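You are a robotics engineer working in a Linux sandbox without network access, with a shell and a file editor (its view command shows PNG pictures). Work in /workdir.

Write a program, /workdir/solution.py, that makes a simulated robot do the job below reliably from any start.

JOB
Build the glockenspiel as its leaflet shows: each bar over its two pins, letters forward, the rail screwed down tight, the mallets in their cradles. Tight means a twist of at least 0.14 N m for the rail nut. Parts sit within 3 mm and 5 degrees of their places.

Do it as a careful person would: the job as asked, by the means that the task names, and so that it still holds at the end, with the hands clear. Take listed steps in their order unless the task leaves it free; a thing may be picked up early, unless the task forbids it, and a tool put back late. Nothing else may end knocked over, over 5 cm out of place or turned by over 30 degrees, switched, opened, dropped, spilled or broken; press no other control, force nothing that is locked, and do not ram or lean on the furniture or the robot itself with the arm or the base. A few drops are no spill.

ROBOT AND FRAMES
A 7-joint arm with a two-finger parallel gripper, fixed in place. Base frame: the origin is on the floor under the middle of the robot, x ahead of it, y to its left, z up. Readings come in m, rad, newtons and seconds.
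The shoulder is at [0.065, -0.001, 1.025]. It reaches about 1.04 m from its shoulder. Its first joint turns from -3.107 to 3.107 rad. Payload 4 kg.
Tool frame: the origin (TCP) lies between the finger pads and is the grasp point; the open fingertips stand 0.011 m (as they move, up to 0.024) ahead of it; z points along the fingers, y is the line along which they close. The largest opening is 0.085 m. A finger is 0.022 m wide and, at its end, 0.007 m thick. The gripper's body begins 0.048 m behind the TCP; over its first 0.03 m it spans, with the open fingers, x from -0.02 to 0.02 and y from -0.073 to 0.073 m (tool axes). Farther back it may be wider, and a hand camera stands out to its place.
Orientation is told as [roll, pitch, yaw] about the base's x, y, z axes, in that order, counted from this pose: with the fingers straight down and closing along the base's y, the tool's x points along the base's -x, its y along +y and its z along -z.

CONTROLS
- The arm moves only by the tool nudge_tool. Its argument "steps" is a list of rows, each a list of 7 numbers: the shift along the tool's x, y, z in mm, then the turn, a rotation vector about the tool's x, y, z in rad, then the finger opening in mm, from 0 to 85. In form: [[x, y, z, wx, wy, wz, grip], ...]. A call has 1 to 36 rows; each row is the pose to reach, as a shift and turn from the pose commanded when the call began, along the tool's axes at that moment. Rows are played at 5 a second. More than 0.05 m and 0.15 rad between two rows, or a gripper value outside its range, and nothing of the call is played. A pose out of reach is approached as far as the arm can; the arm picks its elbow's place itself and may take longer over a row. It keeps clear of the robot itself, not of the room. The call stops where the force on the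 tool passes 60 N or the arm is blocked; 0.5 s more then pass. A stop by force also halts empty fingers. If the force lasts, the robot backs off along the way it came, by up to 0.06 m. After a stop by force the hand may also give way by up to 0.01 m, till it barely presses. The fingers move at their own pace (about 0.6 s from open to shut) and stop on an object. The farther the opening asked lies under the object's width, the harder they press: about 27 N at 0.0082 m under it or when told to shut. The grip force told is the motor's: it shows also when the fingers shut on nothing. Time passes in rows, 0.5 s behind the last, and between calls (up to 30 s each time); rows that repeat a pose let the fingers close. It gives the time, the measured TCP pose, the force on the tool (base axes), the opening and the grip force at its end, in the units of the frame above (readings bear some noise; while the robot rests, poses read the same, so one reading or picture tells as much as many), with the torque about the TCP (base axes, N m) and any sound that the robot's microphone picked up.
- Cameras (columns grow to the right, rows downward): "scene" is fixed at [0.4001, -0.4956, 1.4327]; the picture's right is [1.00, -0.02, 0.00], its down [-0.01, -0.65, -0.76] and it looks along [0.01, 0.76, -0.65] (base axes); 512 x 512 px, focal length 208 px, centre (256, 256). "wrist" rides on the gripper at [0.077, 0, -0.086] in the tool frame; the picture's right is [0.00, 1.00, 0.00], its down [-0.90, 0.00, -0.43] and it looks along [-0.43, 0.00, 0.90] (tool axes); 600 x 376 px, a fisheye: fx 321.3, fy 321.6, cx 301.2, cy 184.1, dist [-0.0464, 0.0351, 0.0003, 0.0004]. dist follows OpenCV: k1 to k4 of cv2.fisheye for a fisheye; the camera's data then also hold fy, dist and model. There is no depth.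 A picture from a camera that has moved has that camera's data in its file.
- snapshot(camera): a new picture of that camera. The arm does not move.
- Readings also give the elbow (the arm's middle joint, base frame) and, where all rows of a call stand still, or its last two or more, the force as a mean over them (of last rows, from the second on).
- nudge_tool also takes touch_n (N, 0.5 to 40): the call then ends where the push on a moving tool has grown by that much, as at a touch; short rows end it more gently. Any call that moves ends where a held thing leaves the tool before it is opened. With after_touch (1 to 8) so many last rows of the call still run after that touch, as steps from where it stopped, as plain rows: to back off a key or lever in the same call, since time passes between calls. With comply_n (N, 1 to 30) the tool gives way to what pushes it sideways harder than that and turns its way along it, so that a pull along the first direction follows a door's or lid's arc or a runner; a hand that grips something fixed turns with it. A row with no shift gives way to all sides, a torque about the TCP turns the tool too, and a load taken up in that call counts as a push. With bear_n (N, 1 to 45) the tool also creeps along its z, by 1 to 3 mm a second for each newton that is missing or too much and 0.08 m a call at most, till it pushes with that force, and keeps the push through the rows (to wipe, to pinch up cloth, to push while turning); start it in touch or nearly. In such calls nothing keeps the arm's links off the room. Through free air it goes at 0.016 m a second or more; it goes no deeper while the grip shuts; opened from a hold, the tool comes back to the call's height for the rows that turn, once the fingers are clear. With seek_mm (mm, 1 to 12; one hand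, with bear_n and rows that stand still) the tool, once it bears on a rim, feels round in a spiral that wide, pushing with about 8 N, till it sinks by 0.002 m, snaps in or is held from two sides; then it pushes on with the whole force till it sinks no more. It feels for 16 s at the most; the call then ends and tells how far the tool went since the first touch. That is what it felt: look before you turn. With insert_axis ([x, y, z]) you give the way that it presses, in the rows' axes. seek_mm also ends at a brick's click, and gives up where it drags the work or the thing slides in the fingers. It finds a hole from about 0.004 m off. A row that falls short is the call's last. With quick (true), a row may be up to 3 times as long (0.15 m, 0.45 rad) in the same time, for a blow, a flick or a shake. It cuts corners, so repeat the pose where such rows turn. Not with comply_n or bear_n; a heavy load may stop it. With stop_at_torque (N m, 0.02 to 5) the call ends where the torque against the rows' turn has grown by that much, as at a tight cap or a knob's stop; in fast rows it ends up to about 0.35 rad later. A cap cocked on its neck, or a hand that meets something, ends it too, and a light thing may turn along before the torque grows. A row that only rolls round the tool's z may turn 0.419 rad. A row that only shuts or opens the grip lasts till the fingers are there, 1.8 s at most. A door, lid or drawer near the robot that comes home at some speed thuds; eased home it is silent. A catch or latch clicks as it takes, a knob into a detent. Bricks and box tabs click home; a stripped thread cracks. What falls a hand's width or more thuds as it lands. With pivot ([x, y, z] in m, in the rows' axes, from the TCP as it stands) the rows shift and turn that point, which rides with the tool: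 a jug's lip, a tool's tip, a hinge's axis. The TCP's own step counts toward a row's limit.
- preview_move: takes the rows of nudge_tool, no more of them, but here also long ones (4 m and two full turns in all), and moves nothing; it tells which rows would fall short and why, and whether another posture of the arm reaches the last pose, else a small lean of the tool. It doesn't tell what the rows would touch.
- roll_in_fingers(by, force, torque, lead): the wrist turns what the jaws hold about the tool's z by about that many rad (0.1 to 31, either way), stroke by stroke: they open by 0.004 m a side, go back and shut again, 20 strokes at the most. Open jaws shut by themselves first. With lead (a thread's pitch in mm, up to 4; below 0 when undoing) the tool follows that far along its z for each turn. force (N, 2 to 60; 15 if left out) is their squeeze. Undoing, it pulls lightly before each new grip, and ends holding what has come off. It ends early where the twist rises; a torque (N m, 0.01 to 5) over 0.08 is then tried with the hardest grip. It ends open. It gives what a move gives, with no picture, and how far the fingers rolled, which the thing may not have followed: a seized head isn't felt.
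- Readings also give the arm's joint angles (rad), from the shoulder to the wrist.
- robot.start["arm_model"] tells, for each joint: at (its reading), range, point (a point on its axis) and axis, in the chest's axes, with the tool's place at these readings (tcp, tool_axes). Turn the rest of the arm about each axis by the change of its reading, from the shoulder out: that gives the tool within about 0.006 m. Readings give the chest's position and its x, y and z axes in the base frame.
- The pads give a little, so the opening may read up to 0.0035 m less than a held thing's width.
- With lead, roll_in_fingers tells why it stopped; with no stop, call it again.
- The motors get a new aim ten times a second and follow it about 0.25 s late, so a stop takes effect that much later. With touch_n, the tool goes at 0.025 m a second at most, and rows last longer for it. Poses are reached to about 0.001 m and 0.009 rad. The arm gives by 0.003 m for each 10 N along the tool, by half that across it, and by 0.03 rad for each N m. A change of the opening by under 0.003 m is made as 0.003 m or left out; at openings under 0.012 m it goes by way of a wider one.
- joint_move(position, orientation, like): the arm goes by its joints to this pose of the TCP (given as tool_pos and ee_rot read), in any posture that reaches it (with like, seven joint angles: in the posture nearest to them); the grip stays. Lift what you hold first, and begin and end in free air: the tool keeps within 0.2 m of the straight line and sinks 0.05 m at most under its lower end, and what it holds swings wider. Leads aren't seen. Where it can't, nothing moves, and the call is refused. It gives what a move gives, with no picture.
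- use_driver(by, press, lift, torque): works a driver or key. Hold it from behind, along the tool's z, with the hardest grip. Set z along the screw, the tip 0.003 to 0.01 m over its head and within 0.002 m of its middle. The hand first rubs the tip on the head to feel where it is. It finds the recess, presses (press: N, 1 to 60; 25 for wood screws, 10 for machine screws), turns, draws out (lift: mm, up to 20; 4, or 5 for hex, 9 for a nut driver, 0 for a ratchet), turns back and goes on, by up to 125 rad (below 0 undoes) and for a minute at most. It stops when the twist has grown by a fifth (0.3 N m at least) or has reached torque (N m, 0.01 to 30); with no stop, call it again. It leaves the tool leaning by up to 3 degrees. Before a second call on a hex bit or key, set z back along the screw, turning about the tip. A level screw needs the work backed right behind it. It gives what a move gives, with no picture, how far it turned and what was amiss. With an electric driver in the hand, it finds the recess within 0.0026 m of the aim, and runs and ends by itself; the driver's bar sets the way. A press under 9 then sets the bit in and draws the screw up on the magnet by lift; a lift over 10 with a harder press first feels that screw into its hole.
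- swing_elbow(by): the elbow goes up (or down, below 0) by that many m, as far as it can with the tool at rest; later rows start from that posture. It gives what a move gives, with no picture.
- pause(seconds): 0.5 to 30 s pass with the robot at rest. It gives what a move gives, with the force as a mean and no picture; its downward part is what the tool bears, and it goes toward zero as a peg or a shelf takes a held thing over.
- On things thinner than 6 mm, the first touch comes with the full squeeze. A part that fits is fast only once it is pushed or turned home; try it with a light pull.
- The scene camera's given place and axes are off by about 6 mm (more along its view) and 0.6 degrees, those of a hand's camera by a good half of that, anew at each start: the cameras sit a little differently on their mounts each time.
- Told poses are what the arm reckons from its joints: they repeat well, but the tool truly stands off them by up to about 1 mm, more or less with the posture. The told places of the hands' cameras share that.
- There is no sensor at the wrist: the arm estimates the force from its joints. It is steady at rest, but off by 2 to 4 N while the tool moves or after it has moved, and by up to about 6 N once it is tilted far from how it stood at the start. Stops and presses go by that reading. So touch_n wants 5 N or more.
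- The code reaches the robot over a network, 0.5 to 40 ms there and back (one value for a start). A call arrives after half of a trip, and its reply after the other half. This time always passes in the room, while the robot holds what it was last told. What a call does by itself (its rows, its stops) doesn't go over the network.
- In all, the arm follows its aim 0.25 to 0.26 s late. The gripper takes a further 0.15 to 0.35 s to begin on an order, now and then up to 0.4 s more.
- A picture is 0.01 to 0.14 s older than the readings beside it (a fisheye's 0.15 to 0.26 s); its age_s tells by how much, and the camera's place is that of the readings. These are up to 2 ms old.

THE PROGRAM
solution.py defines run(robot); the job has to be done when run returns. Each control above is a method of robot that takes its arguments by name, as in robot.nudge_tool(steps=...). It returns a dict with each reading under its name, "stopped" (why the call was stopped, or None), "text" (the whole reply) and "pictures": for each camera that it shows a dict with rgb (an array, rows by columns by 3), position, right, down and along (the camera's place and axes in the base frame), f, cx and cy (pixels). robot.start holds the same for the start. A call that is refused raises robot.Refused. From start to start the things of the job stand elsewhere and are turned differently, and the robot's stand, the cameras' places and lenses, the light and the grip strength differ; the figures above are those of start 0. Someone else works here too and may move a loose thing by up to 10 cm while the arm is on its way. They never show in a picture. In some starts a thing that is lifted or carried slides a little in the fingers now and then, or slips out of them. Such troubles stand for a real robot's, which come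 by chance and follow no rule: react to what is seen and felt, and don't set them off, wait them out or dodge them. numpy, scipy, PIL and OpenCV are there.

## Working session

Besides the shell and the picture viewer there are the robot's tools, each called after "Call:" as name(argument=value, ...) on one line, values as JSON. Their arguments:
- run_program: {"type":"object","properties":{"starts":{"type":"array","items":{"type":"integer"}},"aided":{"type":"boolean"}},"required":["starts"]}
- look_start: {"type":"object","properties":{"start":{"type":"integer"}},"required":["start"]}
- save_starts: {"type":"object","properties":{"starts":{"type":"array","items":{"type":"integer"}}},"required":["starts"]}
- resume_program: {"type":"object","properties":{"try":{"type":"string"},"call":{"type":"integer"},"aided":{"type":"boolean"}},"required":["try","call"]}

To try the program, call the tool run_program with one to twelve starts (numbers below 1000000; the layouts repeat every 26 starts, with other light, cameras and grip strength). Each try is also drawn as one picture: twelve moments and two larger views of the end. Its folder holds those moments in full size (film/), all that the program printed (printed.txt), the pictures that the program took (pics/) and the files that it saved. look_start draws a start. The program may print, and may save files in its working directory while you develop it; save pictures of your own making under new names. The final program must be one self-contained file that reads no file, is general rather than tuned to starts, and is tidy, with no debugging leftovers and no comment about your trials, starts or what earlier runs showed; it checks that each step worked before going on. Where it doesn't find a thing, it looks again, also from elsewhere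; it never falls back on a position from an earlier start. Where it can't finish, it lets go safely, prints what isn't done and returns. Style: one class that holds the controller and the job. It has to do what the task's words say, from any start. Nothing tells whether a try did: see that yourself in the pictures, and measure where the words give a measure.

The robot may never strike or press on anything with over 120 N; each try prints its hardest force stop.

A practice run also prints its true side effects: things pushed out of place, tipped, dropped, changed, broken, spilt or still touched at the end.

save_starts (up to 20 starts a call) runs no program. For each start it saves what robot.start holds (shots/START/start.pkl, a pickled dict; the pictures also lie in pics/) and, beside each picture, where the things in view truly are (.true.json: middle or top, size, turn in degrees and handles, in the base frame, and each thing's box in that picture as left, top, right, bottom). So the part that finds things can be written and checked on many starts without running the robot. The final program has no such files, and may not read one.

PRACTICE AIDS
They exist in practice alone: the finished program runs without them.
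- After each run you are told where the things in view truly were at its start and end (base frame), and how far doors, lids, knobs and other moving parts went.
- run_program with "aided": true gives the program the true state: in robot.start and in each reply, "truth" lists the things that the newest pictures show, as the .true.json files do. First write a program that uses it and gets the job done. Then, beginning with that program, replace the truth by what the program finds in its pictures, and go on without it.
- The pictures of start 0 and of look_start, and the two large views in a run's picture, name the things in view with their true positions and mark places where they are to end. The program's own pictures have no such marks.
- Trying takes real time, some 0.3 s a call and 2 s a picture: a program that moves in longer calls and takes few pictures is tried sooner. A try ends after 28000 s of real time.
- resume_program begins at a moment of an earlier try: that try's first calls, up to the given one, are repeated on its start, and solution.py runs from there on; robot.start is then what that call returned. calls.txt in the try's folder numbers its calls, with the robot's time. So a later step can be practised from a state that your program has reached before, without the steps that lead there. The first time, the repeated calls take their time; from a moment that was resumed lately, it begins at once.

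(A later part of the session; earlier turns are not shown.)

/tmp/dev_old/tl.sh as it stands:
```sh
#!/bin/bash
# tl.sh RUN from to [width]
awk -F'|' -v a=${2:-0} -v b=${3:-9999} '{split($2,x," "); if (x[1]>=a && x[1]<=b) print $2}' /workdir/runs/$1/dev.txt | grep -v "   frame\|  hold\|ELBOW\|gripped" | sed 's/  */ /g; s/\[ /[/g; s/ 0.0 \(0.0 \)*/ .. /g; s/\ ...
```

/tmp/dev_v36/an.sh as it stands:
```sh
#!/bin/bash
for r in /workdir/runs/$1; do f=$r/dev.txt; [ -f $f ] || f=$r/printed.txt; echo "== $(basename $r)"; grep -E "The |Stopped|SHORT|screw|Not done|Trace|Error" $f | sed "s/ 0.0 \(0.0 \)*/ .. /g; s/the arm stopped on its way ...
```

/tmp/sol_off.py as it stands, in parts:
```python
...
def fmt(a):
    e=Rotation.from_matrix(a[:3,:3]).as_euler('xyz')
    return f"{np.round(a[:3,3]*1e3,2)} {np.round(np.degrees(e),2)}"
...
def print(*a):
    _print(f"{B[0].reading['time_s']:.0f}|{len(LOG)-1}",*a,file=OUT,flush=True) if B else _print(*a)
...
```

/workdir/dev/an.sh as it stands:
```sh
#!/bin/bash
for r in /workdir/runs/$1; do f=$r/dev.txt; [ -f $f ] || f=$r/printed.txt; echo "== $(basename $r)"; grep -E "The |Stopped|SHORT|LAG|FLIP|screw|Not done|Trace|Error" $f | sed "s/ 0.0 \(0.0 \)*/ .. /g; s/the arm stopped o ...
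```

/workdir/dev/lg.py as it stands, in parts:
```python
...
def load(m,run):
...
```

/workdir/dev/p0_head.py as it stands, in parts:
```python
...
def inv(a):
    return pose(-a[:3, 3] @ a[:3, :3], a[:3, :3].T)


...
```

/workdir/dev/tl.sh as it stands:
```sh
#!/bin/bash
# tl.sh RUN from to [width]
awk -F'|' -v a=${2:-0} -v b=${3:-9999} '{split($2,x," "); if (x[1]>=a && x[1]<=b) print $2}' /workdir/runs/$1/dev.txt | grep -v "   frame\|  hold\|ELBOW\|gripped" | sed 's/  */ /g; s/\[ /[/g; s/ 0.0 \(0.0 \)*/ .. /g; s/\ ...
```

```bash
cd /workdir/dev; sed -n '291,$p' p4_job.py; ls ../runs | tail -8
```

```text
    def descent(self, seat, high, low, step, wiggle=0.0, swing=0.0, about=(0, 0, 0), dip=0.0):
        """Tool poses that sink the held part between two heights over its seat. It circles by
        `wiggle`, swings about its point `about`, and that point hangs lowest by the angle `dip`."""
        poses, pivot = [], apply(seat, about)
        count = int(np.ceil((high - low) / step))
        for k, z in enumerate(np.linspace(high, low, count + 1)):
            share, phase = min(1, k / 2, (count - k) / 2), k * np.pi / 3
            shift = wiggle * share * np.array([np.cos(phase), np.sin(phase), 0]) + z * UP
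            turn = swing * share * np.sin(phase) * UP + dip * np.cross(UP, unit(pivot - seat[:3, 3]))
            poses.append(pose(pivot + shift, turn) @ pose(-pivot) @ seat @ inv(self.held))
        return poses

    def feel_for_stud(self):
        """Circles ever wider with the nut bearing on the stud's tip, until it drops on."""
        start = self.tool
        for angles in np.arange(36).reshape(-1, 3) * np.pi / 6:
            self.play([shifted(start, np.array([radius * np.cos(angle), radius * np.sin(angle), -2]) * MM)
                       for angle, radius in zip(angles, 0.7 + 0.14 * angles)])
            print('   feel', np.round((self.tool-start)[:3,3]@self.frame[:3,:3]*1e3,1), self.reading['ft_force'])  # DEV
            if self.tool[2, 3] < start[2, 3] - 1.4 * MM:
                break
        self.aim = self.tool

    def sink(self, part, seat, wide):
        """Lowers the held part onto its pins, studs or cradles, circling that widely. Tells whether it went on."""
        if part.kind == 'bar':
            short = self.lower(self.descent(seat, 12 * MM, 5.8 * MM, 0.8 * MM, 0.6 * wide))
            allowed = 1.8 * MM
        elif part.kind == 'mallet':
            short = self.lower(self.descent(seat, 13 * MM, 1 * MM, 1 * MM))
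            allowed = 3 * MM
        elif part.kind == 'nut':
            poses, allowed = self.descent(seat, 13 * MM, 7 * MM, 0.35 * MM, 0.6 * MM), 2 * MM
            short = self.lower(poses, 5)
            if short > allowed:
                print('   touch', np.round((self.tool-poses[-1])[:3,3]@self.frame[:3,:3]*1e3,1), self.reading['ft_force'])  # DEV
                self.feel_for_stud()
                short = self.lower(self.rows(self.aim, shifted(self.aim, (poses[-1] - self.aim)[2, 3] * UP), MM), 5)
        else:
            near = (np.sign(self.held[0, 0]) * STUD_X, 0, 0)
            self.play(self.descent(seat, 21 * MM, 15.5 * MM, 0.3 * MM, 1.1 * wide, 0, near, 0.014)
                      + self.descent(seat, 15.2 * MM, 10 * MM, 0.3 * MM, 0, 0.01, near, 0.014), touch_n=9)
            state(self, '   rail')  # DEV
            short = np.inf if self.reading['stopped'] else self.lower(self.descent(seat, 11 * MM, 0.5 * MM, 1 * MM), 8)
            allowed = 12 * MM
        print('   sink', round(short * 1e3, 1), fmt(inv(seat) @ self.tool @ self.held), (self.reading['stopped'] or '')[:40])  # DEV
        return short < allowed

    def release(self):
        part = self.part
        part.pose = self.tool @ self.held
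        self.set_fingers(part.width + 7 * MM)
        self.part, across = None, self.aim[:3, 1]
        self.move(shifted(self.aim, 25 * MM * unit(UP - across * across[2])), step=0.008, rest=2)

    def put(self, part, seats):
        for wide in (0.8, 0.8, 1.3, 1.8):
            seat = self.aim_at_seat(part, seats)
            if self.sink(part, seat, wide * MM) and self.holding():
                self.release()
                return
            self.carry(shifted(seat, part.hover * UP) @ inv(self.held), step=0.004)
        raise Setback('it does not go onto its place')

    def offset(self, views, part):
        """The pose of a part at its seat, and how far its ends are beside and above that; infinite if it is not there."""
        others = [box for other in self.kit if other.done and other is not part and other.seat[2, 3] >= part.seat[2, 3]
                  for box in bulk(other, self.frame @ other.seat)]
        seat = self.follow_frame(views, bulk(part, self.frame @ part.seat)) @ part.seat
        slack = {'nut': (2, 2, 3, 50, 50, 0), 'mallet': (4, 2, 2, 0, 15, 20),
                 'rail': (3, 3, 3, 20, 15, 10), 'bar': (3, 3, 4, 15, 60, 30)}[part.kind]
        place, share = max((self.fit(views, part.outline, shifted(seat, high * UP), slack, (6, 4, 3, 2, 1.5), others)
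                            for high in (0, 3 * MM, 6 * MM)[:3 if part.kind == 'nut' else 1]), key=lambda fit: fit[1])
        ends = np.array([[-0.6], [0.6]]) * part.half * (1, 0, 0)
        errors = apply(place, ends) - apply(seat, ends)
        print('   sits', part.name, len(views), fmt(inv(seat) @ place), round(share, 2))  # DEV
        mistaken = part.kind == 'bar' and share < 0.8 and self.judge(views, part, place) < 0.4
        if share < (0.68 if part.kind == 'rail' else 0.45) or mistaken or errors[:, 2].min() < -5 * MM:
            return place, np.inf, np.inf
        return place, np.linalg.norm(errors[:, :2], axis=1).max(), errors[:, 2].max()

    def near_seat(self, part):
        return part.pose is not None and not part.on_edge and any(
            np.all(np.less(gap(part.pose, self.frame @ seat), (20 * MM, 0.5))) for _, seat in part.seats)

    def sits(self, part, views=None):
        """Whether a part lies in its place; a nut may still stand high on its stud."""
        place, *errors = self.offset(views or self.close_views(part, self.frame @ part.seat), part)
        seated = np.all(errors < np.array({'nut': (3, 9.5), 'mallet': (2.2, 6.5)}.get(part.kind, (3, 3.5))) * MM)
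        if seated:
            part.pose = place
        return seated

    def check_seat(self, part):
        """Looks at a part that has just been let go. A nut has to rest on the start of the thread."""
        if not self.sits(part, [self.look()] if part.kind == 'bar' else None):
            raise Setback('it does not sit in its place')
        if part.kind == 'nut' and (part.pose - self.frame @ part.seat)[2, 3] < 3 * MM:
            part.face_down = True
            raise Setback('it slides over the thread this way up')

    # ---------------------------------------------------------------- screwing

    def choose_stroke(self, nut):
        """The tool poses of one clockwise stroke round a stud, as upright and as long as reach allows."""
        centre, obstacles = flat(apply(self.frame, nut.seat[:3, 3])), self.obstacles(nut)
        for lean, swing in ((0, 1.1), (0.15, 0.9), (0.3, 0.8), (0.45, 0.75), (0.6, 0.6), (0.75, 0.5)):
            for middle in self.bearing(centre[:3, 3]) + np.array([0, -0.3, 0.3]):
                stroke = [centre @ grip_at(0, -4 * MM, middle + turn, lean, nut.width, corner=0.3)
                          for turn in np.linspace(swing, -swing, round(16 * swing) + 1)]
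                if all(self.stretch(tool) < 0.715 and self.effort(tool, 0.028, obstacles) < np.inf for tool in stroke):
                    return stroke, 2 * swing
        raise Failure(f'the {nut.name} is out of reach')

    def twist(self, nut, stroke):
        """Makes one stroke on a nut with the hardest grip. Counts the signs that the nut stood fast: the
        twist ends the stroke, or the pads slip and ride up its knurls, which widens the opening."""
        self.aim = blend(self.aim, self.tool, 0.6)
        self.play(stroke[:1] * 2)
        self.set_fingers(0.0)
        narrowest, count = self.reading['width'], 4 if len(stroke) > 10 else 2
        if abs(narrowest - nut.width) > 3.6 * MM:
            raise Setback('the fingers did not close on it')
        for first in range(1, len(stroke), count):
            stopped = self.play(stroke[first:first + count], stop_at_torque=TWIST)
            narrowest = min(narrowest, self.reading['width'])
            knurls = min(2, int((self.reading['width'] - narrowest) / KNURL))
            if stopped or knurls:
                break
        if stopped and 'torque' not in stopped:
            raise Setback(f'the stroke ended early: {stopped}')
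        self.log.append(f"{(self.reading['width'] - narrowest) * 1e3:.1f}{'S' if stopped else ''}")  # DEV
        self.set_fingers(0.029)
        self.move(stroke[0], rest=0)
        return bool(stopped) + knurls

    def screw(self, nut):
        """Turns a nut until it stands fast stroke after stroke, and looks whether it is down on the rail."""
        stroke, angle = self.choose_stroke(nut)
        self.unflip()
        self.travel(shifted(stroke[0], APPROACH * UP), 0.03)
        if self.lower(self.rows(self.aim, stroke[0], 0.004) + stroke[:1]) > 3 * MM:
            raise Setback('the fingers met something on their way down')
        fast = 0
        self.log = []  # DEV
        for _ in range(int(11 * 2 * np.pi / angle)):
            signs = self.twist(nut, stroke)
            fast = fast + signs if signs else 0
            if fast >= 4:
                break
        print('   screw', round(angle, 2), round(len(self.log) * angle / 2 / np.pi, 1), *self.log)  # DEV
        self.move(shifted(self.aim, APPROACH * UP), step=0.01)
        if fast < 4 or self.offset(self.close_views(nut, self.frame @ nut.seat), nut)[2] > 1.5 * MM:
            raise Setback('it is not yet tight on the rail')

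    # ---------------------------------------------------------------- the job

    def set_down(self):
        """Puts a held part back where it was taken, or else onto what lies under it, and lifts the hand."""
        part = self.part
        if part is not None and self.holding():
            home = part.pose @ inv(self.held)
            with suppress(Setback):
                self.move(shifted(self.aim, 15 * MM * UP), step=0.005)
                self.travel(shifted(home, APPROACH * UP))
            self.lower(self.rows(self.aim, shifted(self.aim, (self.table - self.aim[2, 3]) * UP), 0.003))
        if part is not None:
            part.pose = flat((self.tool @ self.held)[:3, 3], yaw_of(self.tool @ self.held))
            self.part = None
        if self.opening == 0 and (part is not None or self.reading['width'] > 2 * MM):
            self.set_fingers(min(self.reading['width'] + 9 * MM, 0.085))
        self.rise(0.11)

    def unflip(self):
        """Takes the empty hand high up and turns the wrist back, if that has flipped over."""
        if self.reading['joint angles'][5] < 0:
            print('FLIPPED', np.round(self.reading['joint angles'], 2))  # DEV
            perch = self.perch(self.bearing(self.frame[:3, 3]))
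            for _ in range(3):
                with suppress(Setback):
                    self.travel(perch)
            self.unwind(perch)

    def install(self, part):
        """Takes a part to its place. After each setback it looks afresh where the part and the frame are."""
        for attempt in range(25):
            try:
                self.unflip()
                if attempt > 1:
                    self.check_frame()
                seated = self.near_seat(part) and self.sits(part)
                if not seated and (attempt or part.pose is None or self.near_seat(part) or part.face_down
                                   or part.kind == 'nut'):
                    self.locate(part)
                    for nut in (other for other in self.neighbours(part, 0) if other.kind == 'nut'):
                        self.examine(nut, nut.pose)
                    seated = self.near_seat(part) and self.sits(part)
                if not seated or part.face_down:
                    errand = self.fetch(part, self.errands)
                    if errand is None:
                        self.make_room(part)
                        raise Setback('there was no room for the fingers')
                    if errand != self.put:
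                        continue
                    self.check_seat(part)
                if part.kind == 'nut':
                    self.screw(part)
                part.done = True
                return
            except (Setback, self.robot.Refused) as why:
                print(f'The {part.name}: {why}.')
                self.set_down()
        raise Failure(f'the {part.name} could not be fitted')

    def complete(self, kind):
        """Installs all parts of a kind, and again those that a last look does not find in their places."""
        parts = [part for part in self.kit if part.kind == kind]
        for _ in range(3):
            for part in parts:
                if not part.done:
                    self.install(part)
            if kind in ('rail', 'nut'):
                return
            views = self.close_views(parts[0], self.frame @ parts[len(parts) // 2].seat)
            for part in parts:
                part.done = self.sits(part, views) or self.sits(part)
            if all(part.done for part in parts):
                return
        raise Failure(f'the {kind}s do not stay in their places')

    def prepare(self):
        for _ in range(3):
            try:
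                self.find_frame()
                self.calibrate()
                return self.take_stock()
            except (Setback, self.robot.Refused) as why:
                print(f'Getting ready: {why}.')
                self.rise(0.25)
        raise Failure('the work cannot be made out')

    def rise(self, height):
        self.move(shifted(self.aim, UP * max(0, self.table + height - self.aim[2, 3])), step=0.015, rest=2)
        self.aim = self.tool

    def build(self):
        try:
            self.prepare()
            for kind in ('bar', 'rail', 'nut', 'mallet'):
                self.complete(kind)
        except (Setback, Failure, self.robot.Refused) as why:
            print(f'Stopped: {why}.')
        with suppress(Setback, self.robot.Refused):
            self.set_down()
            self.rise(0.2)
        missing = [part.name for part in self.kit if not part.done]
        print('Not done: ' + ', '.join(missing) + '.' if missing else 'The glockenspiel is built.')


def run(robot):
    Builder(robot).build()
056_start73
057_start73
058_start2
058_start3
058_start5
058_start6
058_start7
058_start9
```

```bash
cd /workdir/dev; cat p3_cal.py
```

```text
    # ---------------------------------------------------------------- getting ready

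    def spot_frame(self, view):
        """The frame's pose, if a picture shows it. Once found, it is known which way round it stands."""
        plates = self.blobs(view, (15, 45), 2 * PLATE[:2], self.table + PLATE[2])
        guesses = [plate @ flat(-PLATE * UP, turn) for plate, turn in product(plates, (0, np.pi))]
        fits = [self.fit([view], frame_outline, guess, (15, 15, 15, 5, 5, 100), (10, 6, 4, 3, 2, 1.5), self.on_frame(guess))
                for guess in guesses if self.frame is None or gap(guess, self.frame)[1] < 1]
        place, share = max(fits, key=lambda fit: fit[1], default=(None, 0))
        return flat(place[:3, 3], yaw_of(place)) if share > 0.75 else None

    def find_frame(self):
        """Looks round from high above the table."""
        self.frame = None
        for radius, lean in ((0.45, 0.65), (0.55, 0.8), (0.4, 0.4)):
            for bearing in np.radians([30, 0, 60, -30, 90]):
                tool = self.perch(bearing, radius, lean)
                self.unwind(tool)
                self.move(tool, opening=0.085, rest=2)
                self.frame = self.spot_frame(self.look())
                if self.frame is not None:
                    return
        raise Setback('the frame is not to be seen')

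    def calibrate(self):
        """Finds how the camera sits on the hand, from views of the frame that have to agree, and its colour cast."""
        sightings = []
        for eye, turn, lean in (((0, 60, 270), 0, 0.1), ((-40, 40, 200), 1.2, 0), ((10, 30, 205), 1.45, 0.55),
                                ((0, 60, 190), 0, 0), ((-10, 30, 205), -1.45, 0.55), ((40, 40, 200), -1.2, 0)):
            tool = hand((0, 0, 0), yaw_of(self.frame) + np.pi / 2 + turn, lean)
            tool = shifted(tool, apply(self.frame, np.array(eye) * MM) - (tool @ self.mount)[:3, 3])
            self.travel(shifted(tool, -1.2 * self.frame[:3, 1] * max(0, self.stretch(tool) - 0.71)))
            view = self.look()
            place, share = self.fit([view], frame_outline, self.frame, (8, 8, 8, 10, 10, 30), (16, 10, 6, 4, 3, 2, 1.5))
            if share < 0.7:
                raise Setback('the frame is not where it was seen')
            sightings.append((view, place))
            self.frame = flat(place[:3, 3], yaw_of(place))
        points = np.array([(x, y, 0.025) for x in (-0.12, 0.12) for y in (-0.05, 0.07)])

        def misfit(p):
            trim, frame = pose(p[:3], p[3:6]), apply(flat(p[6:9], p[9]), points)
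            errors = [apply(view['told'] @ trim @ inv(view['camera']) @ place, points) - frame for view, place in sightings]
            return np.r_[np.ravel(errors) / (0.8 * MM), p[:3] / (4 * MM), p[3:6] / 0.007]

        best = least_squares(misfit, np.r_[np.zeros(6), self.frame[:3, 3], yaw_of(self.frame)], x_scale=MM)
        if best.fun[:-6].std() > 1:
            raise Setback('the views of the frame do not agree')
        self.trim, self.frame, self.table = pose(best.x[:3], best.x[3:6]), flat(best.x[6:9], best.x[9]), best.x[8]
        wood = np.nanmedian(np.vstack([self.colours(view, place, np.linspace(-0.14, 0.14, 15)[:, None],
                                                    np.linspace(-0.1, -0.04, 7), PLATE[2]) for view, place in sightings]), 0)
        self.balance *= PLATE_COLOUR / wood * wood.sum() / PLATE_COLOUR.sum()

    def survey(self, distance, shift):
        """Pictures of the whole table round the frame."""
        spots = [(120, -140), (330, -140), (330, 10), (330, 170), (120, 110),
                 (-120, 110), (-330, 170), (-330, 10), (-330, -140), (-120, -140)]
        views = [self.look_at(apply(self.frame, (x * MM * (1 + 3 * shift), y * MM + shift, 0)), distance, 8 * shift)
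                 for x, y in spots]
        if self.leaflet is None:
            self.find_leaflet([view for view in views[2:8] if view])
        return [view for view in views if view]

    def take_stock(self):
        """Finds the parts and the mats under the bars, and gives each nut the nearer stud."""
        for distance, shift in SURVEYS:
            views = self.survey(distance, shift)
            for part in self.kit:
                for mark, place in self.search(views, part)[:1] if part.pose is None else ():
                    if mark > 0.45:
                        showing = [view for view in views if self.shows(view, part, place)]
                        self.note(showing, part, self.level(showing, part, place, 5 * MM))
                        self.mats = self.find_mats()
            if self.leaflet is not None and all(part.pose is not None for part in self.kit):
                break
        left, right = (part for part in self.kit if part.kind == 'nut')
        if left.pose is not None and right.pose is not None and (right.pose - left.pose)[:3, 3] @ self.frame[:3, 0] < 0:
            left.pose, right.pose = right.pose, left.pose

    def find_mats(self):
        """The poses of the mats, from the row of bars on either side of the frame."""
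        bars = [inv(self.frame) @ part.pose for part in self.kit if part.kind == 'bar' and part.pose is not None]
        rows = [np.array([bar for bar in bars if side * bar[0, 3] > 0]) for side in (-1, 1)]
        return [self.frame @ flat((*row[:, :2, 3].mean(0), 0), np.median(-np.arctan(row[:, 0, 0] / row[:, 1, 0])))
                @ pose((0, -MAT_BARS_Y, 0)) for row in rows if len(row) > 2]

    # ---------------------------------------------------------------- keeping track

    def note(self, views, part, place):
        """Takes a pose for a part, a bar's with its letter at the proper end if that is to be seen."""
        part.pose = place
        if part.kind == 'bar':
            letter = self.letter_end(views, part, place)
            part.pose, part.face_down = place @ flat((0, 0, 0), np.pi * (letter < 0)), abs(letter) < 0.5

    def close_views(self, part, place):
        """Three pictures of a place from different sides."""
        distance = 0.16 + 0.17 * part.length
        views = [self.look_at(place[:3, 3], distance, turn, slant) for turn, slant in ((0.9, 0.4), (-0.9, 0.4), (0, -0.4))]
        return [view for view in views if view]

    def level(self, views, part, place, within):
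        """A part's pose as lying level on the table, a mat, its rest there or the plate, if it nearly does."""
        beyond = [((np.abs(apply(inv(under), place[:3, 3])) - size)[:2].max(), size[2])
                  for under, size in [(self.frame, PLATE)] + [(mat, MAT) for mat in self.mats]]
        floors = [top for out, top in beyond if out < 15 * MM] + ([0] if min(beyond)[0] > -15 * MM else [])
        rests = [floor + part.half[2] for floor in floors]
        if part.kind in ('bar', 'mallet') and beyond[0][0] > 0:
            rests.append(part.rest)
        height = place[2, 3] - self.table
        rest = min(rests, key=lambda rest: abs(rest - height))
        if abs(rest - height) > within or abs(place[2, 0]) * part.half[0] > within:
            return place
        sight = np.mean([view['camera'][:3, 3] for view in views] or [place[:3, 3] + UP], 0) - place[:3, 3]
        place = flat(place[:3, 3] + sight * (rest - height) / sight[2], yaw_of(place))
        return self.fit(views, part.outline, place, (3, 3, 0, 0, 0, 30), (5, 3, 2, 1.5))[0]

    def settle(self, views, part, place):
        """The likeness and the pose of a part in close pictures: level, unless a free fit is clearly better."""
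        slack = {'nut': (3, 3, 6, 120, 120, 60), 'mallet': (6, 5, 8, 0, 80, 60)}.get(part.kind, (6, 5, 8, 120, 100, 60))
        starts = [(0, 0), (0, 4)] + [(roll, 0) for roll in (-0.6, 0.6) if part.kind in ('bar', 'rail')]
        fits = [self.fit(views, part.outline, place @ pose(turn=(roll, 0, 0)), slack, (14, 10, 7, 5, 3, 2, 1.5)[skip:])
                for roll, skip in starts]
        free = max(fits, key=lambda fit: fit[1] + 0.02 * (fit is fits[0]))[0]
        if part.kind == 'mallet':
            free = flat(free[:3, 3], yaw_of(free)) @ pose(turn=(0, -np.arcsin(free[2, 0]), 0))
        level = self.level(views, part, free, (20 if part.kind == 'nut' else 8) * MM)
        corners = box_points(part.half, 1)
        near = np.abs(apply(free, corners) - apply(level, corners))[:, 2].max() < (3 if part.kind == 'nut' else 1.5) * MM
        shares = [self.fit(views, part.outline, place, (0.1, 0.1, 0.1, 0, 0, 0), (2,))[1] for place in (free, level)]
        marks = [self.judge(views, part, place) for place in (free, level)]
        better = shares[0] > shares[1] + 0.06 or marks[0] > marks[1] + 0.15
        return (marks[0], free) if better and not near else (marks[1], level)

    def examine(self, part, guess, least=0.5):
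        """Looks closely whether a part lies at a pose or near it, with at least that likeness, and notes just how."""
        for _ in range(2):
            part.pose = guess
            views = self.close_views(part, guess)
            found = [(*(self.settle(views, part, guess) if views else (0, guess)), part.forms[part.on_edge])]
            for form in part.forms:
                if max(mark for mark, _, _ in found) < 0.75:
                    vars(part).update(form)
                    found += [(*self.settle(views, part, place), form) for _, place in self.search(views, part, astray=True)[:2]]
            mark, place, form = max(found, key=lambda entry: entry[0])
            if part.kind in ('bar', 'rail') and abs(place[2, 1]) > abs(place[2, 2]):
                place, form = place @ pose(turn=(-np.copysign(np.pi / 2, place[2, 1]), 0, 0)), part.forms[not form['on_edge']]
            vars(part).update(form, pose=None)
            print(part.name, 'examined', fmt(inv(self.frame) @ place), np.round([f[0] for f in found], 2), 'EDGE' * part.on_edge)  # DEV
            if mark < least or not self.vacant(part, place):
                return False
            self.note(views, part, place)
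            if gap(guess, place)[0] < 30 * MM:
                break
            guess = part.pose
        return True

    def locate(self, part):
        """Finds a part anew: where it last was, round that place, or anywhere on the table, at last even if it is faint."""
        def sweeps():
            if last is not None:
                middle = np.r_[last[:2, 3], self.table]
                views = [self.look_at(middle + self.frame[:3, :3] @ by, 0.27, turn)
                         for by, turn in (((0, -0.06, 0), 0), ((-0.07, 0.04, 0), 0.4), ((0.07, 0.04, 0), -0.4))]
                yield [view for view in views if view], 0.5
            for (distance, shift), least in zip(SURVEYS, (0.5, 0.42, 0.34)):
                yield self.survey(distance, shift), least

        last = part.pose
        if last is not None and self.examine(part, last):
            return
        for views, least in sweeps():
            for form in part.forms:
                vars(part).update(form)
                for mark, place in self.search(views, part, astray=True)[:2]:
                    vars(part).update(form)
                    if mark > 0.4 and self.examine(part, place, least):
                        return
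        raise Failure(f'the {part.name} is not to be seen')

    def neighbours(self, part, within):
        """The loose parts that lie that near to one."""
        return [other for other in self.kit if other is not part and not other.done and other.pose is not None
                and clearance(bulk(part, part.pose), bulk(other, other.pose)) < within]

    def on_frame(self, frame):
        """Boxes round the parts that are in their places; those of bars take in the pins."""
        return [box for part in self.kit if part.done
                for box in bulk(part, frame @ part.seat) + [(frame @ part.seat, np.r_[part.half[0], 3 * MM, 8 * MM])] * (part.kind == 'bar')]

    def follow_frame(self, views, hidden=()):
        """The frame is loose, so its pose is renewed from each picture that aims a part at it."""
        hidden = [*hidden, *self.on_frame(self.frame)]
        place, share = self.fit(views, frame_outline, self.frame, (3, 3, 0.7, 1.5, 1.5, 15), (10, 6, 4, 3, 2, 1.5), hidden)
        print('   frame', fmt(inv(self.frame) @ place), round(share, 2))  # DEV
        if share < 0.45:
            raise Setback('the frame is not where it was')
        self.frame = flat((*place[:2, 3], self.table), yaw_of(place))
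        return place

    def check_frame(self):
        """Looks from high above whether the frame still stands where it stood."""
        view = self.look_at(self.frame[:3, 3], 0.34)
        place = view and self.spot_frame(view)
        if place is not None:
            self.frame = flat((*place[:2, 3], self.table), yaw_of(place))
```

```bash
cd /workdir/dev; ./an.sh '058_start5' 170 | head -60; cat drop.py; cat dbg.py; cat mv.py
```

```text
== 058_start5
82|17 The red bar: TEST DROP.
144|28 The yellow bar: TEST DROP.
203|39 The teal bar: TEST DROP.
311|61 The pink bar: TEST DROP.
384|75 The rail: TEST DROP.
564|106 The rail: there was no room for the fingers.
704|132 LAG [0.0114 0.0117] [ 1.76  1.34  0.7   0.66 -0.06  0.59 -0.88]
706|132 SHORT [0.0114 0.0117] [ 1.76  1.34  0.7   0.66 -0.06  0.59 -0.88] 0.701 []
706|132 The rail: fell short.
707|132 LAG [0.0086 0.0097] [ 1.76  1.34  0.7   0.64 -0.06  0.61 -0.88]
709|132 SHORT [0.0086 0.0097] [ 1.76  1.34  0.7   0.64 -0.06  0.61 -0.88] 0.698 []
724|135 LAG [0.0117 0.011 ] [ 1.77  1.35  0.75  0.65 -0.13  0.6  -0.85]
725|135 SHORT [0.0117 0.011 ] [ 1.77  1.35  0.75  0.65 -0.13  0.6  -0.85] 0.701 []
725|135 The rail: fell short.
726|135 LAG [0.009  0.0086] [ 1.76  1.35  0.75  0.64 -0.13  0.62 -0.85]
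728|135 SHORT [0.009  0.0086] [ 1.76  1.35  0.75  0.64 -0.13  0.62 -0.85] 0.699 []
734|135 LAG [0.0066 0.0031] [ 0.18  0.54 -0.61  1.64  0.41  0.68 -0.14]
736|135 SHORT [0.0066 0.0051] [ 0.18  0.54 -0.61  1.64  0.41  0.68 -0.14] 0.51 []
736|135 The rail: fell short.
748|138 LAG [0.0115 0.0095] [ 1.75  1.33  0.67  0.65 -0.02  0.6  -0.9 ]
750|138 SHORT [0.0115 0.0093] [ 1.75  1.33  0.67  0.65 -0.02  0.6  -0.9 ] 0.701 []
750|138 The rail: fell short.
751|138 LAG [0.0086 0.008 ] [ 1.74  1.34  0.67  0.64 -0.02  0.62 -0.9 ]
752|138 SHORT [0.0086 0.008 ] [ 1.74  1.34  0.67  0.64 -0.02  0.62 -0.9 ] 0.699 []
767|141 LAG [0.0116 0.0138] [ 1.74  1.33  0.64  0.65  0.03  0.59 -0.92]
769|141 SHORT [0.0116 0.0138] [ 1.74  1.33  0.64  0.65  0.03  0.59 -0.92] 0.701 []
769|141 The rail: fell short.
770|141 LAG [0.0088 0.0083] [ 1.74  1.33  0.64  0.64  0.03  0.61 -0.92]
771|141 SHORT [0.0088 0.009 ] [ 1.74  1.33  0.64  0.64  0.03  0.61 -0.92] 0.698 []
788|144 LAG [0.0117 0.0114] [ 1.7   1.31  0.48  0.65  0.25  0.6  -1.02]
790|144 SHORT [0.0117 0.0114] [ 1.7   1.31  0.48  0.65  0.25  0.6  -1.02] 0.701 []
790|144 The rail: fell short.
791|144 LAG [0.0086 0.0064] [ 1.7   1.31  0.48  0.63  0.25  0.62 -1.02]
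792|144 SHORT [0.0086 0.0064] [ 1.7   1.31  0.48  0.63  0.25  0.62 -1.02] 0.699 []
805|147 LAG [0.0116 0.0069] [ 1.73  1.33  0.6   0.64  0.07  0.6  -0.93]
807|147 SHORT [0.0116 0.0069] [ 1.73  1.33  0.6   0.64  0.07  0.6  -0.93] 0.701 []
807|147 The rail: fell short.
808|147 LAG [0.009  0.0083] [ 1.73  1.33  0.6   0.63  0.07  0.62 -0.93]
809|147 SHORT [0.009  0.0083] [ 1.73  1.33  0.6   0.63  0.07  0.62 -0.93] 0.7 []
815|147 LAG [0.0069 0.0078] [ 0.22  0.52 -0.55  1.64  0.35  0.67 -0.1 ]
817|147 SHORT [0.0067 0.0084] [ 0.22  0.52 -0.55  1.64  0.35  0.67 -0.1 ] 0.51 []
817|147 The rail: fell short.
829|150 LAG [0.0115 0.0105] [ 1.76  1.34  0.72  0.66 -0.09  0.59 -0.86]
830|150 SHORT [0.0115 0.0105] [ 1.76  1.34  0.72  0.66 -0.09  0.59 -0.86] 0.701 []
830|150 The rail: fell short.
832|150 LAG [0.0084 0.0085] [ 1.76  1.34  0.73  0.65 -0.09  0.61 -0.87]
833|150 SHORT [0.0085 0.0085] [ 1.76  1.34  0.73  0.65 -0.09  0.61 -0.87] 0.699 []
847|153 LAG [0.0113 0.0079] [ 1.73  1.33  0.61  0.64  0.08  0.61 -0.95]
848|153 SHORT [0.0113 0.0079] [ 1.73  1.33  0.61  0.64  0.08  0.61 -0.95] 0.701 []
848|153 The rail: fell short.
849|153 LAG [0.0089 0.0053] [ 1.73  1.33  0.6   0.63  0.07  0.62 -0.94]
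851|153 SHORT [0.0089 0.0053] [ 1.73  1.33  0.6   0.63  0.07  0.62 -0.94] 0.7 []
867|156 LAG [0.0119 0.0143] [ 1.76  1.35  0.74  0.64 -0.11  0.6  -0.87]
868|156 SHORT [0.0119 0.0143] [ 1.76  1.35  0.74  0.64 -0.11  0.6  -0.87] 0.701 []
868|156 The rail: fell short.
869|156 LAG [0.0088 0.0069] [ 1.76  1.35  0.74  0.63 -0.11  0.62 -0.87]
871|156 SHORT [0.0088 0.0069] [ 1.76  1.35  0.74  0.63 -0.11  0.62 -0.87] 0.7 []
886|159 LAG [0.0117 0.0084] [ 1.78  1.36  0.82  0.65 -0.23  0.61 -0.81]
888|159 SHORT [0.0117 0.0084] [ 1.78  1.36  0.82  0.65 -0.23  0.61 -0.81] 0.701 []
_play=Builder.play; DROPS={}; RNG=np.random.default_rng(int(time.time()))
def _dropping(self,poses,opening=None,**k):
    p=self.part
    if p is not None and len(poses)>8 and [f.function for f in inspect.stack(0)[1:4]]==['move','travel','aim_at_seat']:
        n=DROPS.setdefault(p.name,int(RNG.random()<0.4) if p.kind=='bar' else 2 if p.kind=='rail' else 1)
        if n:
            DROPS[p.name]-=1; j=int(RNG.integers(1,len(poses)-3,2).max()); _play(self,poses[:j]); _play(self,poses[j:j+5]+poses[j:j+5][-1:],p.width+0.02); self.set_fingers(0.0)
            return 'TEST DROP'
    return _play(self,poses,opening,**k)
Builder.play=_dropping


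import pickle, time
def fmt(a):
    e=Rotation.from_matrix(a[:3,:3]).as_euler('xyz')
    return f"{np.round(a[:3,3]*1e3,2)} {np.round(np.degrees(e),2)}"
def draw(b,view,things,scale=2):
    im=cv2.resize((255*(view['image'][...,::-1]/255)**0.7).astype(np.uint8),None,fx=scale,fy=scale,interpolation=cv2.INTER_CUBIC)
    for outline,place in things:
        P=apply(place,outline(apply(inv(place),view['camera'][:3,3]))[:,:3])
        for u in b.project(view,P):
            u=(u+.5)*scale-.5
            if abs(u).max()<5000: cv2.circle(im,(int(u[0]*16),int(u[1]*16)),12,(0,255,0),-1,cv2.LINE_AA,4)
    return im
def state(b,tag=''):
    r=b.reading
    print(tag,'t',r['time_s'],'tool',fmt(inv(b.frame)@b.tool) if b.frame is not None else r['tool_pos'],'F',r.get('mean force',r['ft_force']),'T',r['ft_torque'],'w',r['width'],r['gripper_force'],(r['stopped'] or '')[:90],[l for l in r['text'].split('\n') if ':' not in l or l.startswith(('sound','heard','roll'))])

import hashlib, inspect
LOG=[]
_look=Builder.look
def _logged(self):
    r=self.robot.snapshot(camera='wrist'); v=self.view_of(r['pictures']['wrist'])
    tags=[f.function for f in inspect.stack(0)[1:6] if f.function not in('<listcomp>','build','run')]
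    LOG.append(dict({k:x for k,x in v.items() if k not in('rgb','image')},md5=hashlib.md5(np.ascontiguousarray(v['rgb']).tobytes()).hexdigest(),tags=tags,truth=r.get('truth'),
        frame=self.frame,trim=self.trim,held=None if self.part is None else self.held.copy(),part=getattr(self.part,'name',None),t=self.reading['time_s'],joints=self.reading['joint angles'],
        poses={p.name:p.pose for p in self.kit},done=[p.name for p in self.kit if p.done],leaflet=self.leaflet,mats=list(self.mats),balance=self.balance.copy()))
    return v
Builder.look=_logged
PLAYS=[]
_p0=Builder.play
def _p1(self,poses,opening=None,**k):
    a=self.aim; why=_p0(self,poses,opening,**k); r=self.reading
    PLAYS.append(dict(t=r['time_s'],start=a,goal=poses[-1],tool=self.tool,F=r['ft_force'],T=r['ft_torque'],w=r['width'],why=why,j=r['joint angles'],k=k,view=len(LOG)-1,text=r['text'] if why else ''))
    return why
Builder.play=_p1
_print=print
OUT=open('dev.txt','w') if __name__!='sol_off' else None
def print(*a):
    _print(f"{B[0].reading['time_s']:.0f}|{len(LOG)-1}",*a,file=OUT,flush=True) if B else _print(*a)
B=[]
def run(robot):
    np.set_printoptions(suppress=True,linewidth=200)
    B.append(Builder(robot))
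    try: B[0].build()
    finally: pickle.dump(LOG,open('log.pkl','wb')); pickle.dump(PLAYS,open('plays.pkl','wb')); _print('left',[p.name for p in B[0].kit if not p.done])
def resumed(robot,run,i):
    np.set_printoptions(suppress=True,linewidth=200)
    s=int(run.split('start')[-1]); st=pickle.load(open(f'/workdir/shots/{s%26}/start.pkl','rb'))
    robot.start.setdefault('arm_model',st['arm_model'])
    b=Builder(robot); B.append(b); LL=pickle.load(open(f'/workdir/runs/{run}/log.pkl','rb')); v=LL[i]
    b.frame=v['frame']; b.trim=v['trim']; b.table=b.frame[2,3]; b.leaflet=v['leaflet']; b.held=v['held']
    for p in b.kit:
        p.pose=v['poses'][p.name]; p.done=p.name in v['done']
        if p.name==v['part']: b.part=p; b.opening=0.0
    v0=[v for v in LL if v['tags'][0] in('approach','fetch')][0]
    if 'mats' in v: b.mats=v['mats']; b.balance=v['balance']
    else:
        keep=[p.pose for p in b.kit]
        for p in b.kit: p.pose=v0['poses'][p.name]
        b.mats=b.find_mats()
        for p,k in zip(b.kit,keep): p.pose=k
    return b
import sys; from lg import *; from vm import tile
m=mod(); sc=float(sys.argv[1]); cols=int(sys.argv[2]); ims=[]
for a in sys.argv[3:]:
    run,idx=a.split(':'); b,L=load(m,run)
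    for i in map(int,idx.split(',')):
        im=L[i]['image'][...,::-1]; im=np.clip(im/max(np.percentile(im,99.5),60),0,1)
        im=cv2.resize((255*im**0.7).astype(np.uint8),None,fx=sc,fy=sc,interpolation=cv2.INTER_AREA if sc<1 else cv2.INTER_CUBIC)
        cv2.putText(im,f"{run[-7:]} {i}",(5,15),0,0.5,(0,255,255)); ims.append(im)
cv2.imwrite('/workdir/v/a.png',tile(ims,cols))
```

```bash
cd /workdir/dev; ./tl.sh 058_start5 74 132 170 | head -50; ls ../runs/058_start5; cat py.sh; ./py.sh <<E
import pickle
PL=pickle.load(open('/workdir/runs/058_start5/plays.pkl','rb'))
b,L=load(m,'058_start5')
F=L[132]['frame']
for p in PL:
    if 690<p['t']<740: print(round(p['t']),m.fmt(m.inv(F)@p['goal']),np.round((p['tool']-p['goal'])[:3,3]*1e3,1),p['F'],p['T'],p['why'],p['text'][:200].replace('\n',' ') if p['why'] and 700<p['t']<707 else '')
E
```

```text
74 sits red bar 3 [0.37 0.43 -0.5 ] [-0.12 -0.18 -0.21] 0.95
74 sits orange bar 3 [0 0.2 -0.54] [2.18 0.01 -0.46] 0.9
74 sits yellow bar 3 [-0.69 0.04 -0.15] [0.13 -0.23 0.36] 0.92
74 sits green bar 3 [0.64 -0.52 0.05] [0.21 -0.26 0.39] 0.89
74 sits teal bar 3 [0.43 -0.3 0.1 ] [-0.32 -0.33 0.25] 0.92
74 sits blue bar 3 [0.59 -0.46 0.16] [-0.44 -0.49 0.3 ] 0.94
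74 sits purple bar 3 [0.44 0.21 0.13] [-0.45 -0.54 -0.65] 0.94
74 sits pink bar 3 [0.35 0.18 0.01] [-0.33 -0.41 0.46] 0.85
75 rail seen put [-22 -165 4. ] [0. 0. 175] 1.0 tool [-99 -158 58] [-179 0.17 175] 0.031000000000000003
75 The rail: TEST DROP.
78 rail examined [7.11 48 81] [-5.58 -5.17 178] [0.25] 
94 rail examined [-11 -62 35] [39 0.08 -179] [0.3 0.26 0.05] EDGE
97 rail examined [-11 -62 35] [39 0.05 -179] [0.3 0.23 0.23] EDGE
100 rail examined [-646 203 27] [1.86 1.84 -178] [0.26 0.41 0.33 0. 0. ] 
103 rail examined [-626 313 20] [-41 5.29 177 ] [0.58 0.4 0.52 0.6 0.67] EDGE
106 rail examined [-628 314 20] [44 5.92 176] [0.82] 
106 slides []
106 The rail: there was no room for the fingers.
110 rail examined [-627 315 19] [42 5.18 177] [0.75 0.21 0.21 0.34 0.34] 
110 slides []
110 The rail: there was no room for the fingers.
114 rail examined [-627 314 21] [40 5.88 176] [0.69 0.08 0.08 0.25 0.24] 
114 slides []
114 The rail: there was no room for the fingers.
118 rail examined [-626 322 11] [-37 4.86 177] [0.71 0.1 0.3 0.17 0.27] EDGE
118 slides []
118 The rail: there was no room for the fingers.
122 rail examined [-625 325 9.44] [-35 3.61 178 ] [0.76] EDGE
122 slides []
122 The rail: there was no room for the fingers.
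126 rail examined [-622 327 8.3 ] [-33 1.86 179 ] [0.63 0.48 0.45 0.48 0.47] EDGE
126 slides []
126 The rail: there was no room for the fingers.
130 rail examined [-623 192 13] [3.56 0.6 -179] [0.66 0.67 0.32 0. 0.51] 
132 LAG [0.0114 0.0117] [1.76 1.34 0.7 0.66 -0.06 0.59 -0.88]
132 SHORT [0.0114 0.0117] [1.76 1.34 0.7 0.66 -0.06 0.59 -0.88] 0.701 []
132 The rail: fell short.
132 LAG [0.0086 0.0097] [1.76 1.34 0.7 0.64 -0.06 0.61 -0.88]
132 SHORT [0.0086 0.0097] [1.76 1.34 0.7 0.64 -0.06 0.61 -0.88] 0.698 []
calls.txt
dev.txt
film
film.png
log.pkl
pics
plays.pkl
printed.txt
solution.py
#!/bin/bash
cd /workdir/dev; (echo "from t_set import *"; echo "import builtins; P=builtins.print; np.set_printoptions(precision=2)"; cat) > /tmp/a_$$.py; PYTHONPATH=/workdir/dev:$PYTHONPATH OMP_NUM_THREADS=1 OPENBLAS_NUM_THREADS=1 python -u -W ignore /tmp/a_$$.py; rm /tmp/a_$$.py
700 [-570.56  150.55  101.54] [180.   -40.11 141.57] [-0.2  0.3  2. ] [1.2, 2.4, 1.5] [0.07, 0.48, 0.09] None 
702 [-586.41  136.09  101.54] [180.   -40.11 123.2 ] [ 1.  -0.5  0.3] [-0.1, 1.5, 3.6] [-0.36, 0.1, -0.11] None 
706 [-616.88  112.91   90.5 ] [180.   -48.7   94.55] [ 4.4 -0.5 10.5] [1.8, -3.7, 13.8] [-0.26, -0.02, -0.25] fell short time_s: 706.0 tool_pos: [0.2063, 0.8783, 0.8266] ee_rot: [-0.009, 0.86, -2.279] ft_force: [1.8, -3.7, 13.8] mean force: [1.96, -3.59, 13.84] ft_torque: [-0.26, -0.02, -0.25] width: 0.0857 gripper_forc
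709 [-613.43  115.68  110.  ] [-179.48  -49.27   94.25] [-0.3 -0.2 -8.6] [1.8, 2.6, 6.1] [-0.4, 0.07, -0.45] fell short 
714 [ -0.   -38.7  230.75] [180.   -22.92  90.  ] [-1.9  2.8 -1. ] [-1.9, 1.7, -0.1] [-0.44, -0.21, -0.16] None 
718 [-570.56  150.55  101.54] [180.   -40.11 141.57] [-3.4  0.7  1.5] [-0.1, 0.3, 4.2] [-0.2, 0.07, 0.12] None 
722 [-586.41  136.09  101.54] [180.   -40.11 123.2 ] [-2.5  1.2 -0.2] [0.6, 0.4, 2.2] [0.1, 0.1, -0.17] None 
725 [-616.88  112.91   90.5 ] [180.   -48.7   94.55] [ 5.5  0.  10.3] [6.3, -3.3, 13.9] [-0.18, 0.38, -0.26] fell short 
728 [-613.    116.81  110.  ] [-179.48  -49.22   94.3 ] [-0.1  0.  -9. ] [5.8, -0.3, 5.6] [-0.19, 0.19, -0.45] fell short 
736 [ -0.   -38.7  230.75] [180.   -22.92  90.  ] [-6.6  0.2 -0.7] [-1.0, 2.4, 0.6] [-0.43, -0.12, -0.39] fell short 
737 [ -4.81 -43.17 230.08] [179.71 -22.98  90.01] [0. 0. 0.] [-1.0, 2.5, 0.6] [-0.44, -0.12, -0.39] None 
738 [ -0.   -38.7  230.75] [180.   -22.92  90.  ] [ 0.3  0.  -0.2] [-1.4, 2.9, 1.4] [-0.55, -0.11, -0.08] None 
```

```bash
cd /workdir/dev; python mv.py 0.8 3 058_start5:76,79,84,92,104,106
```

```text
(no output)
```

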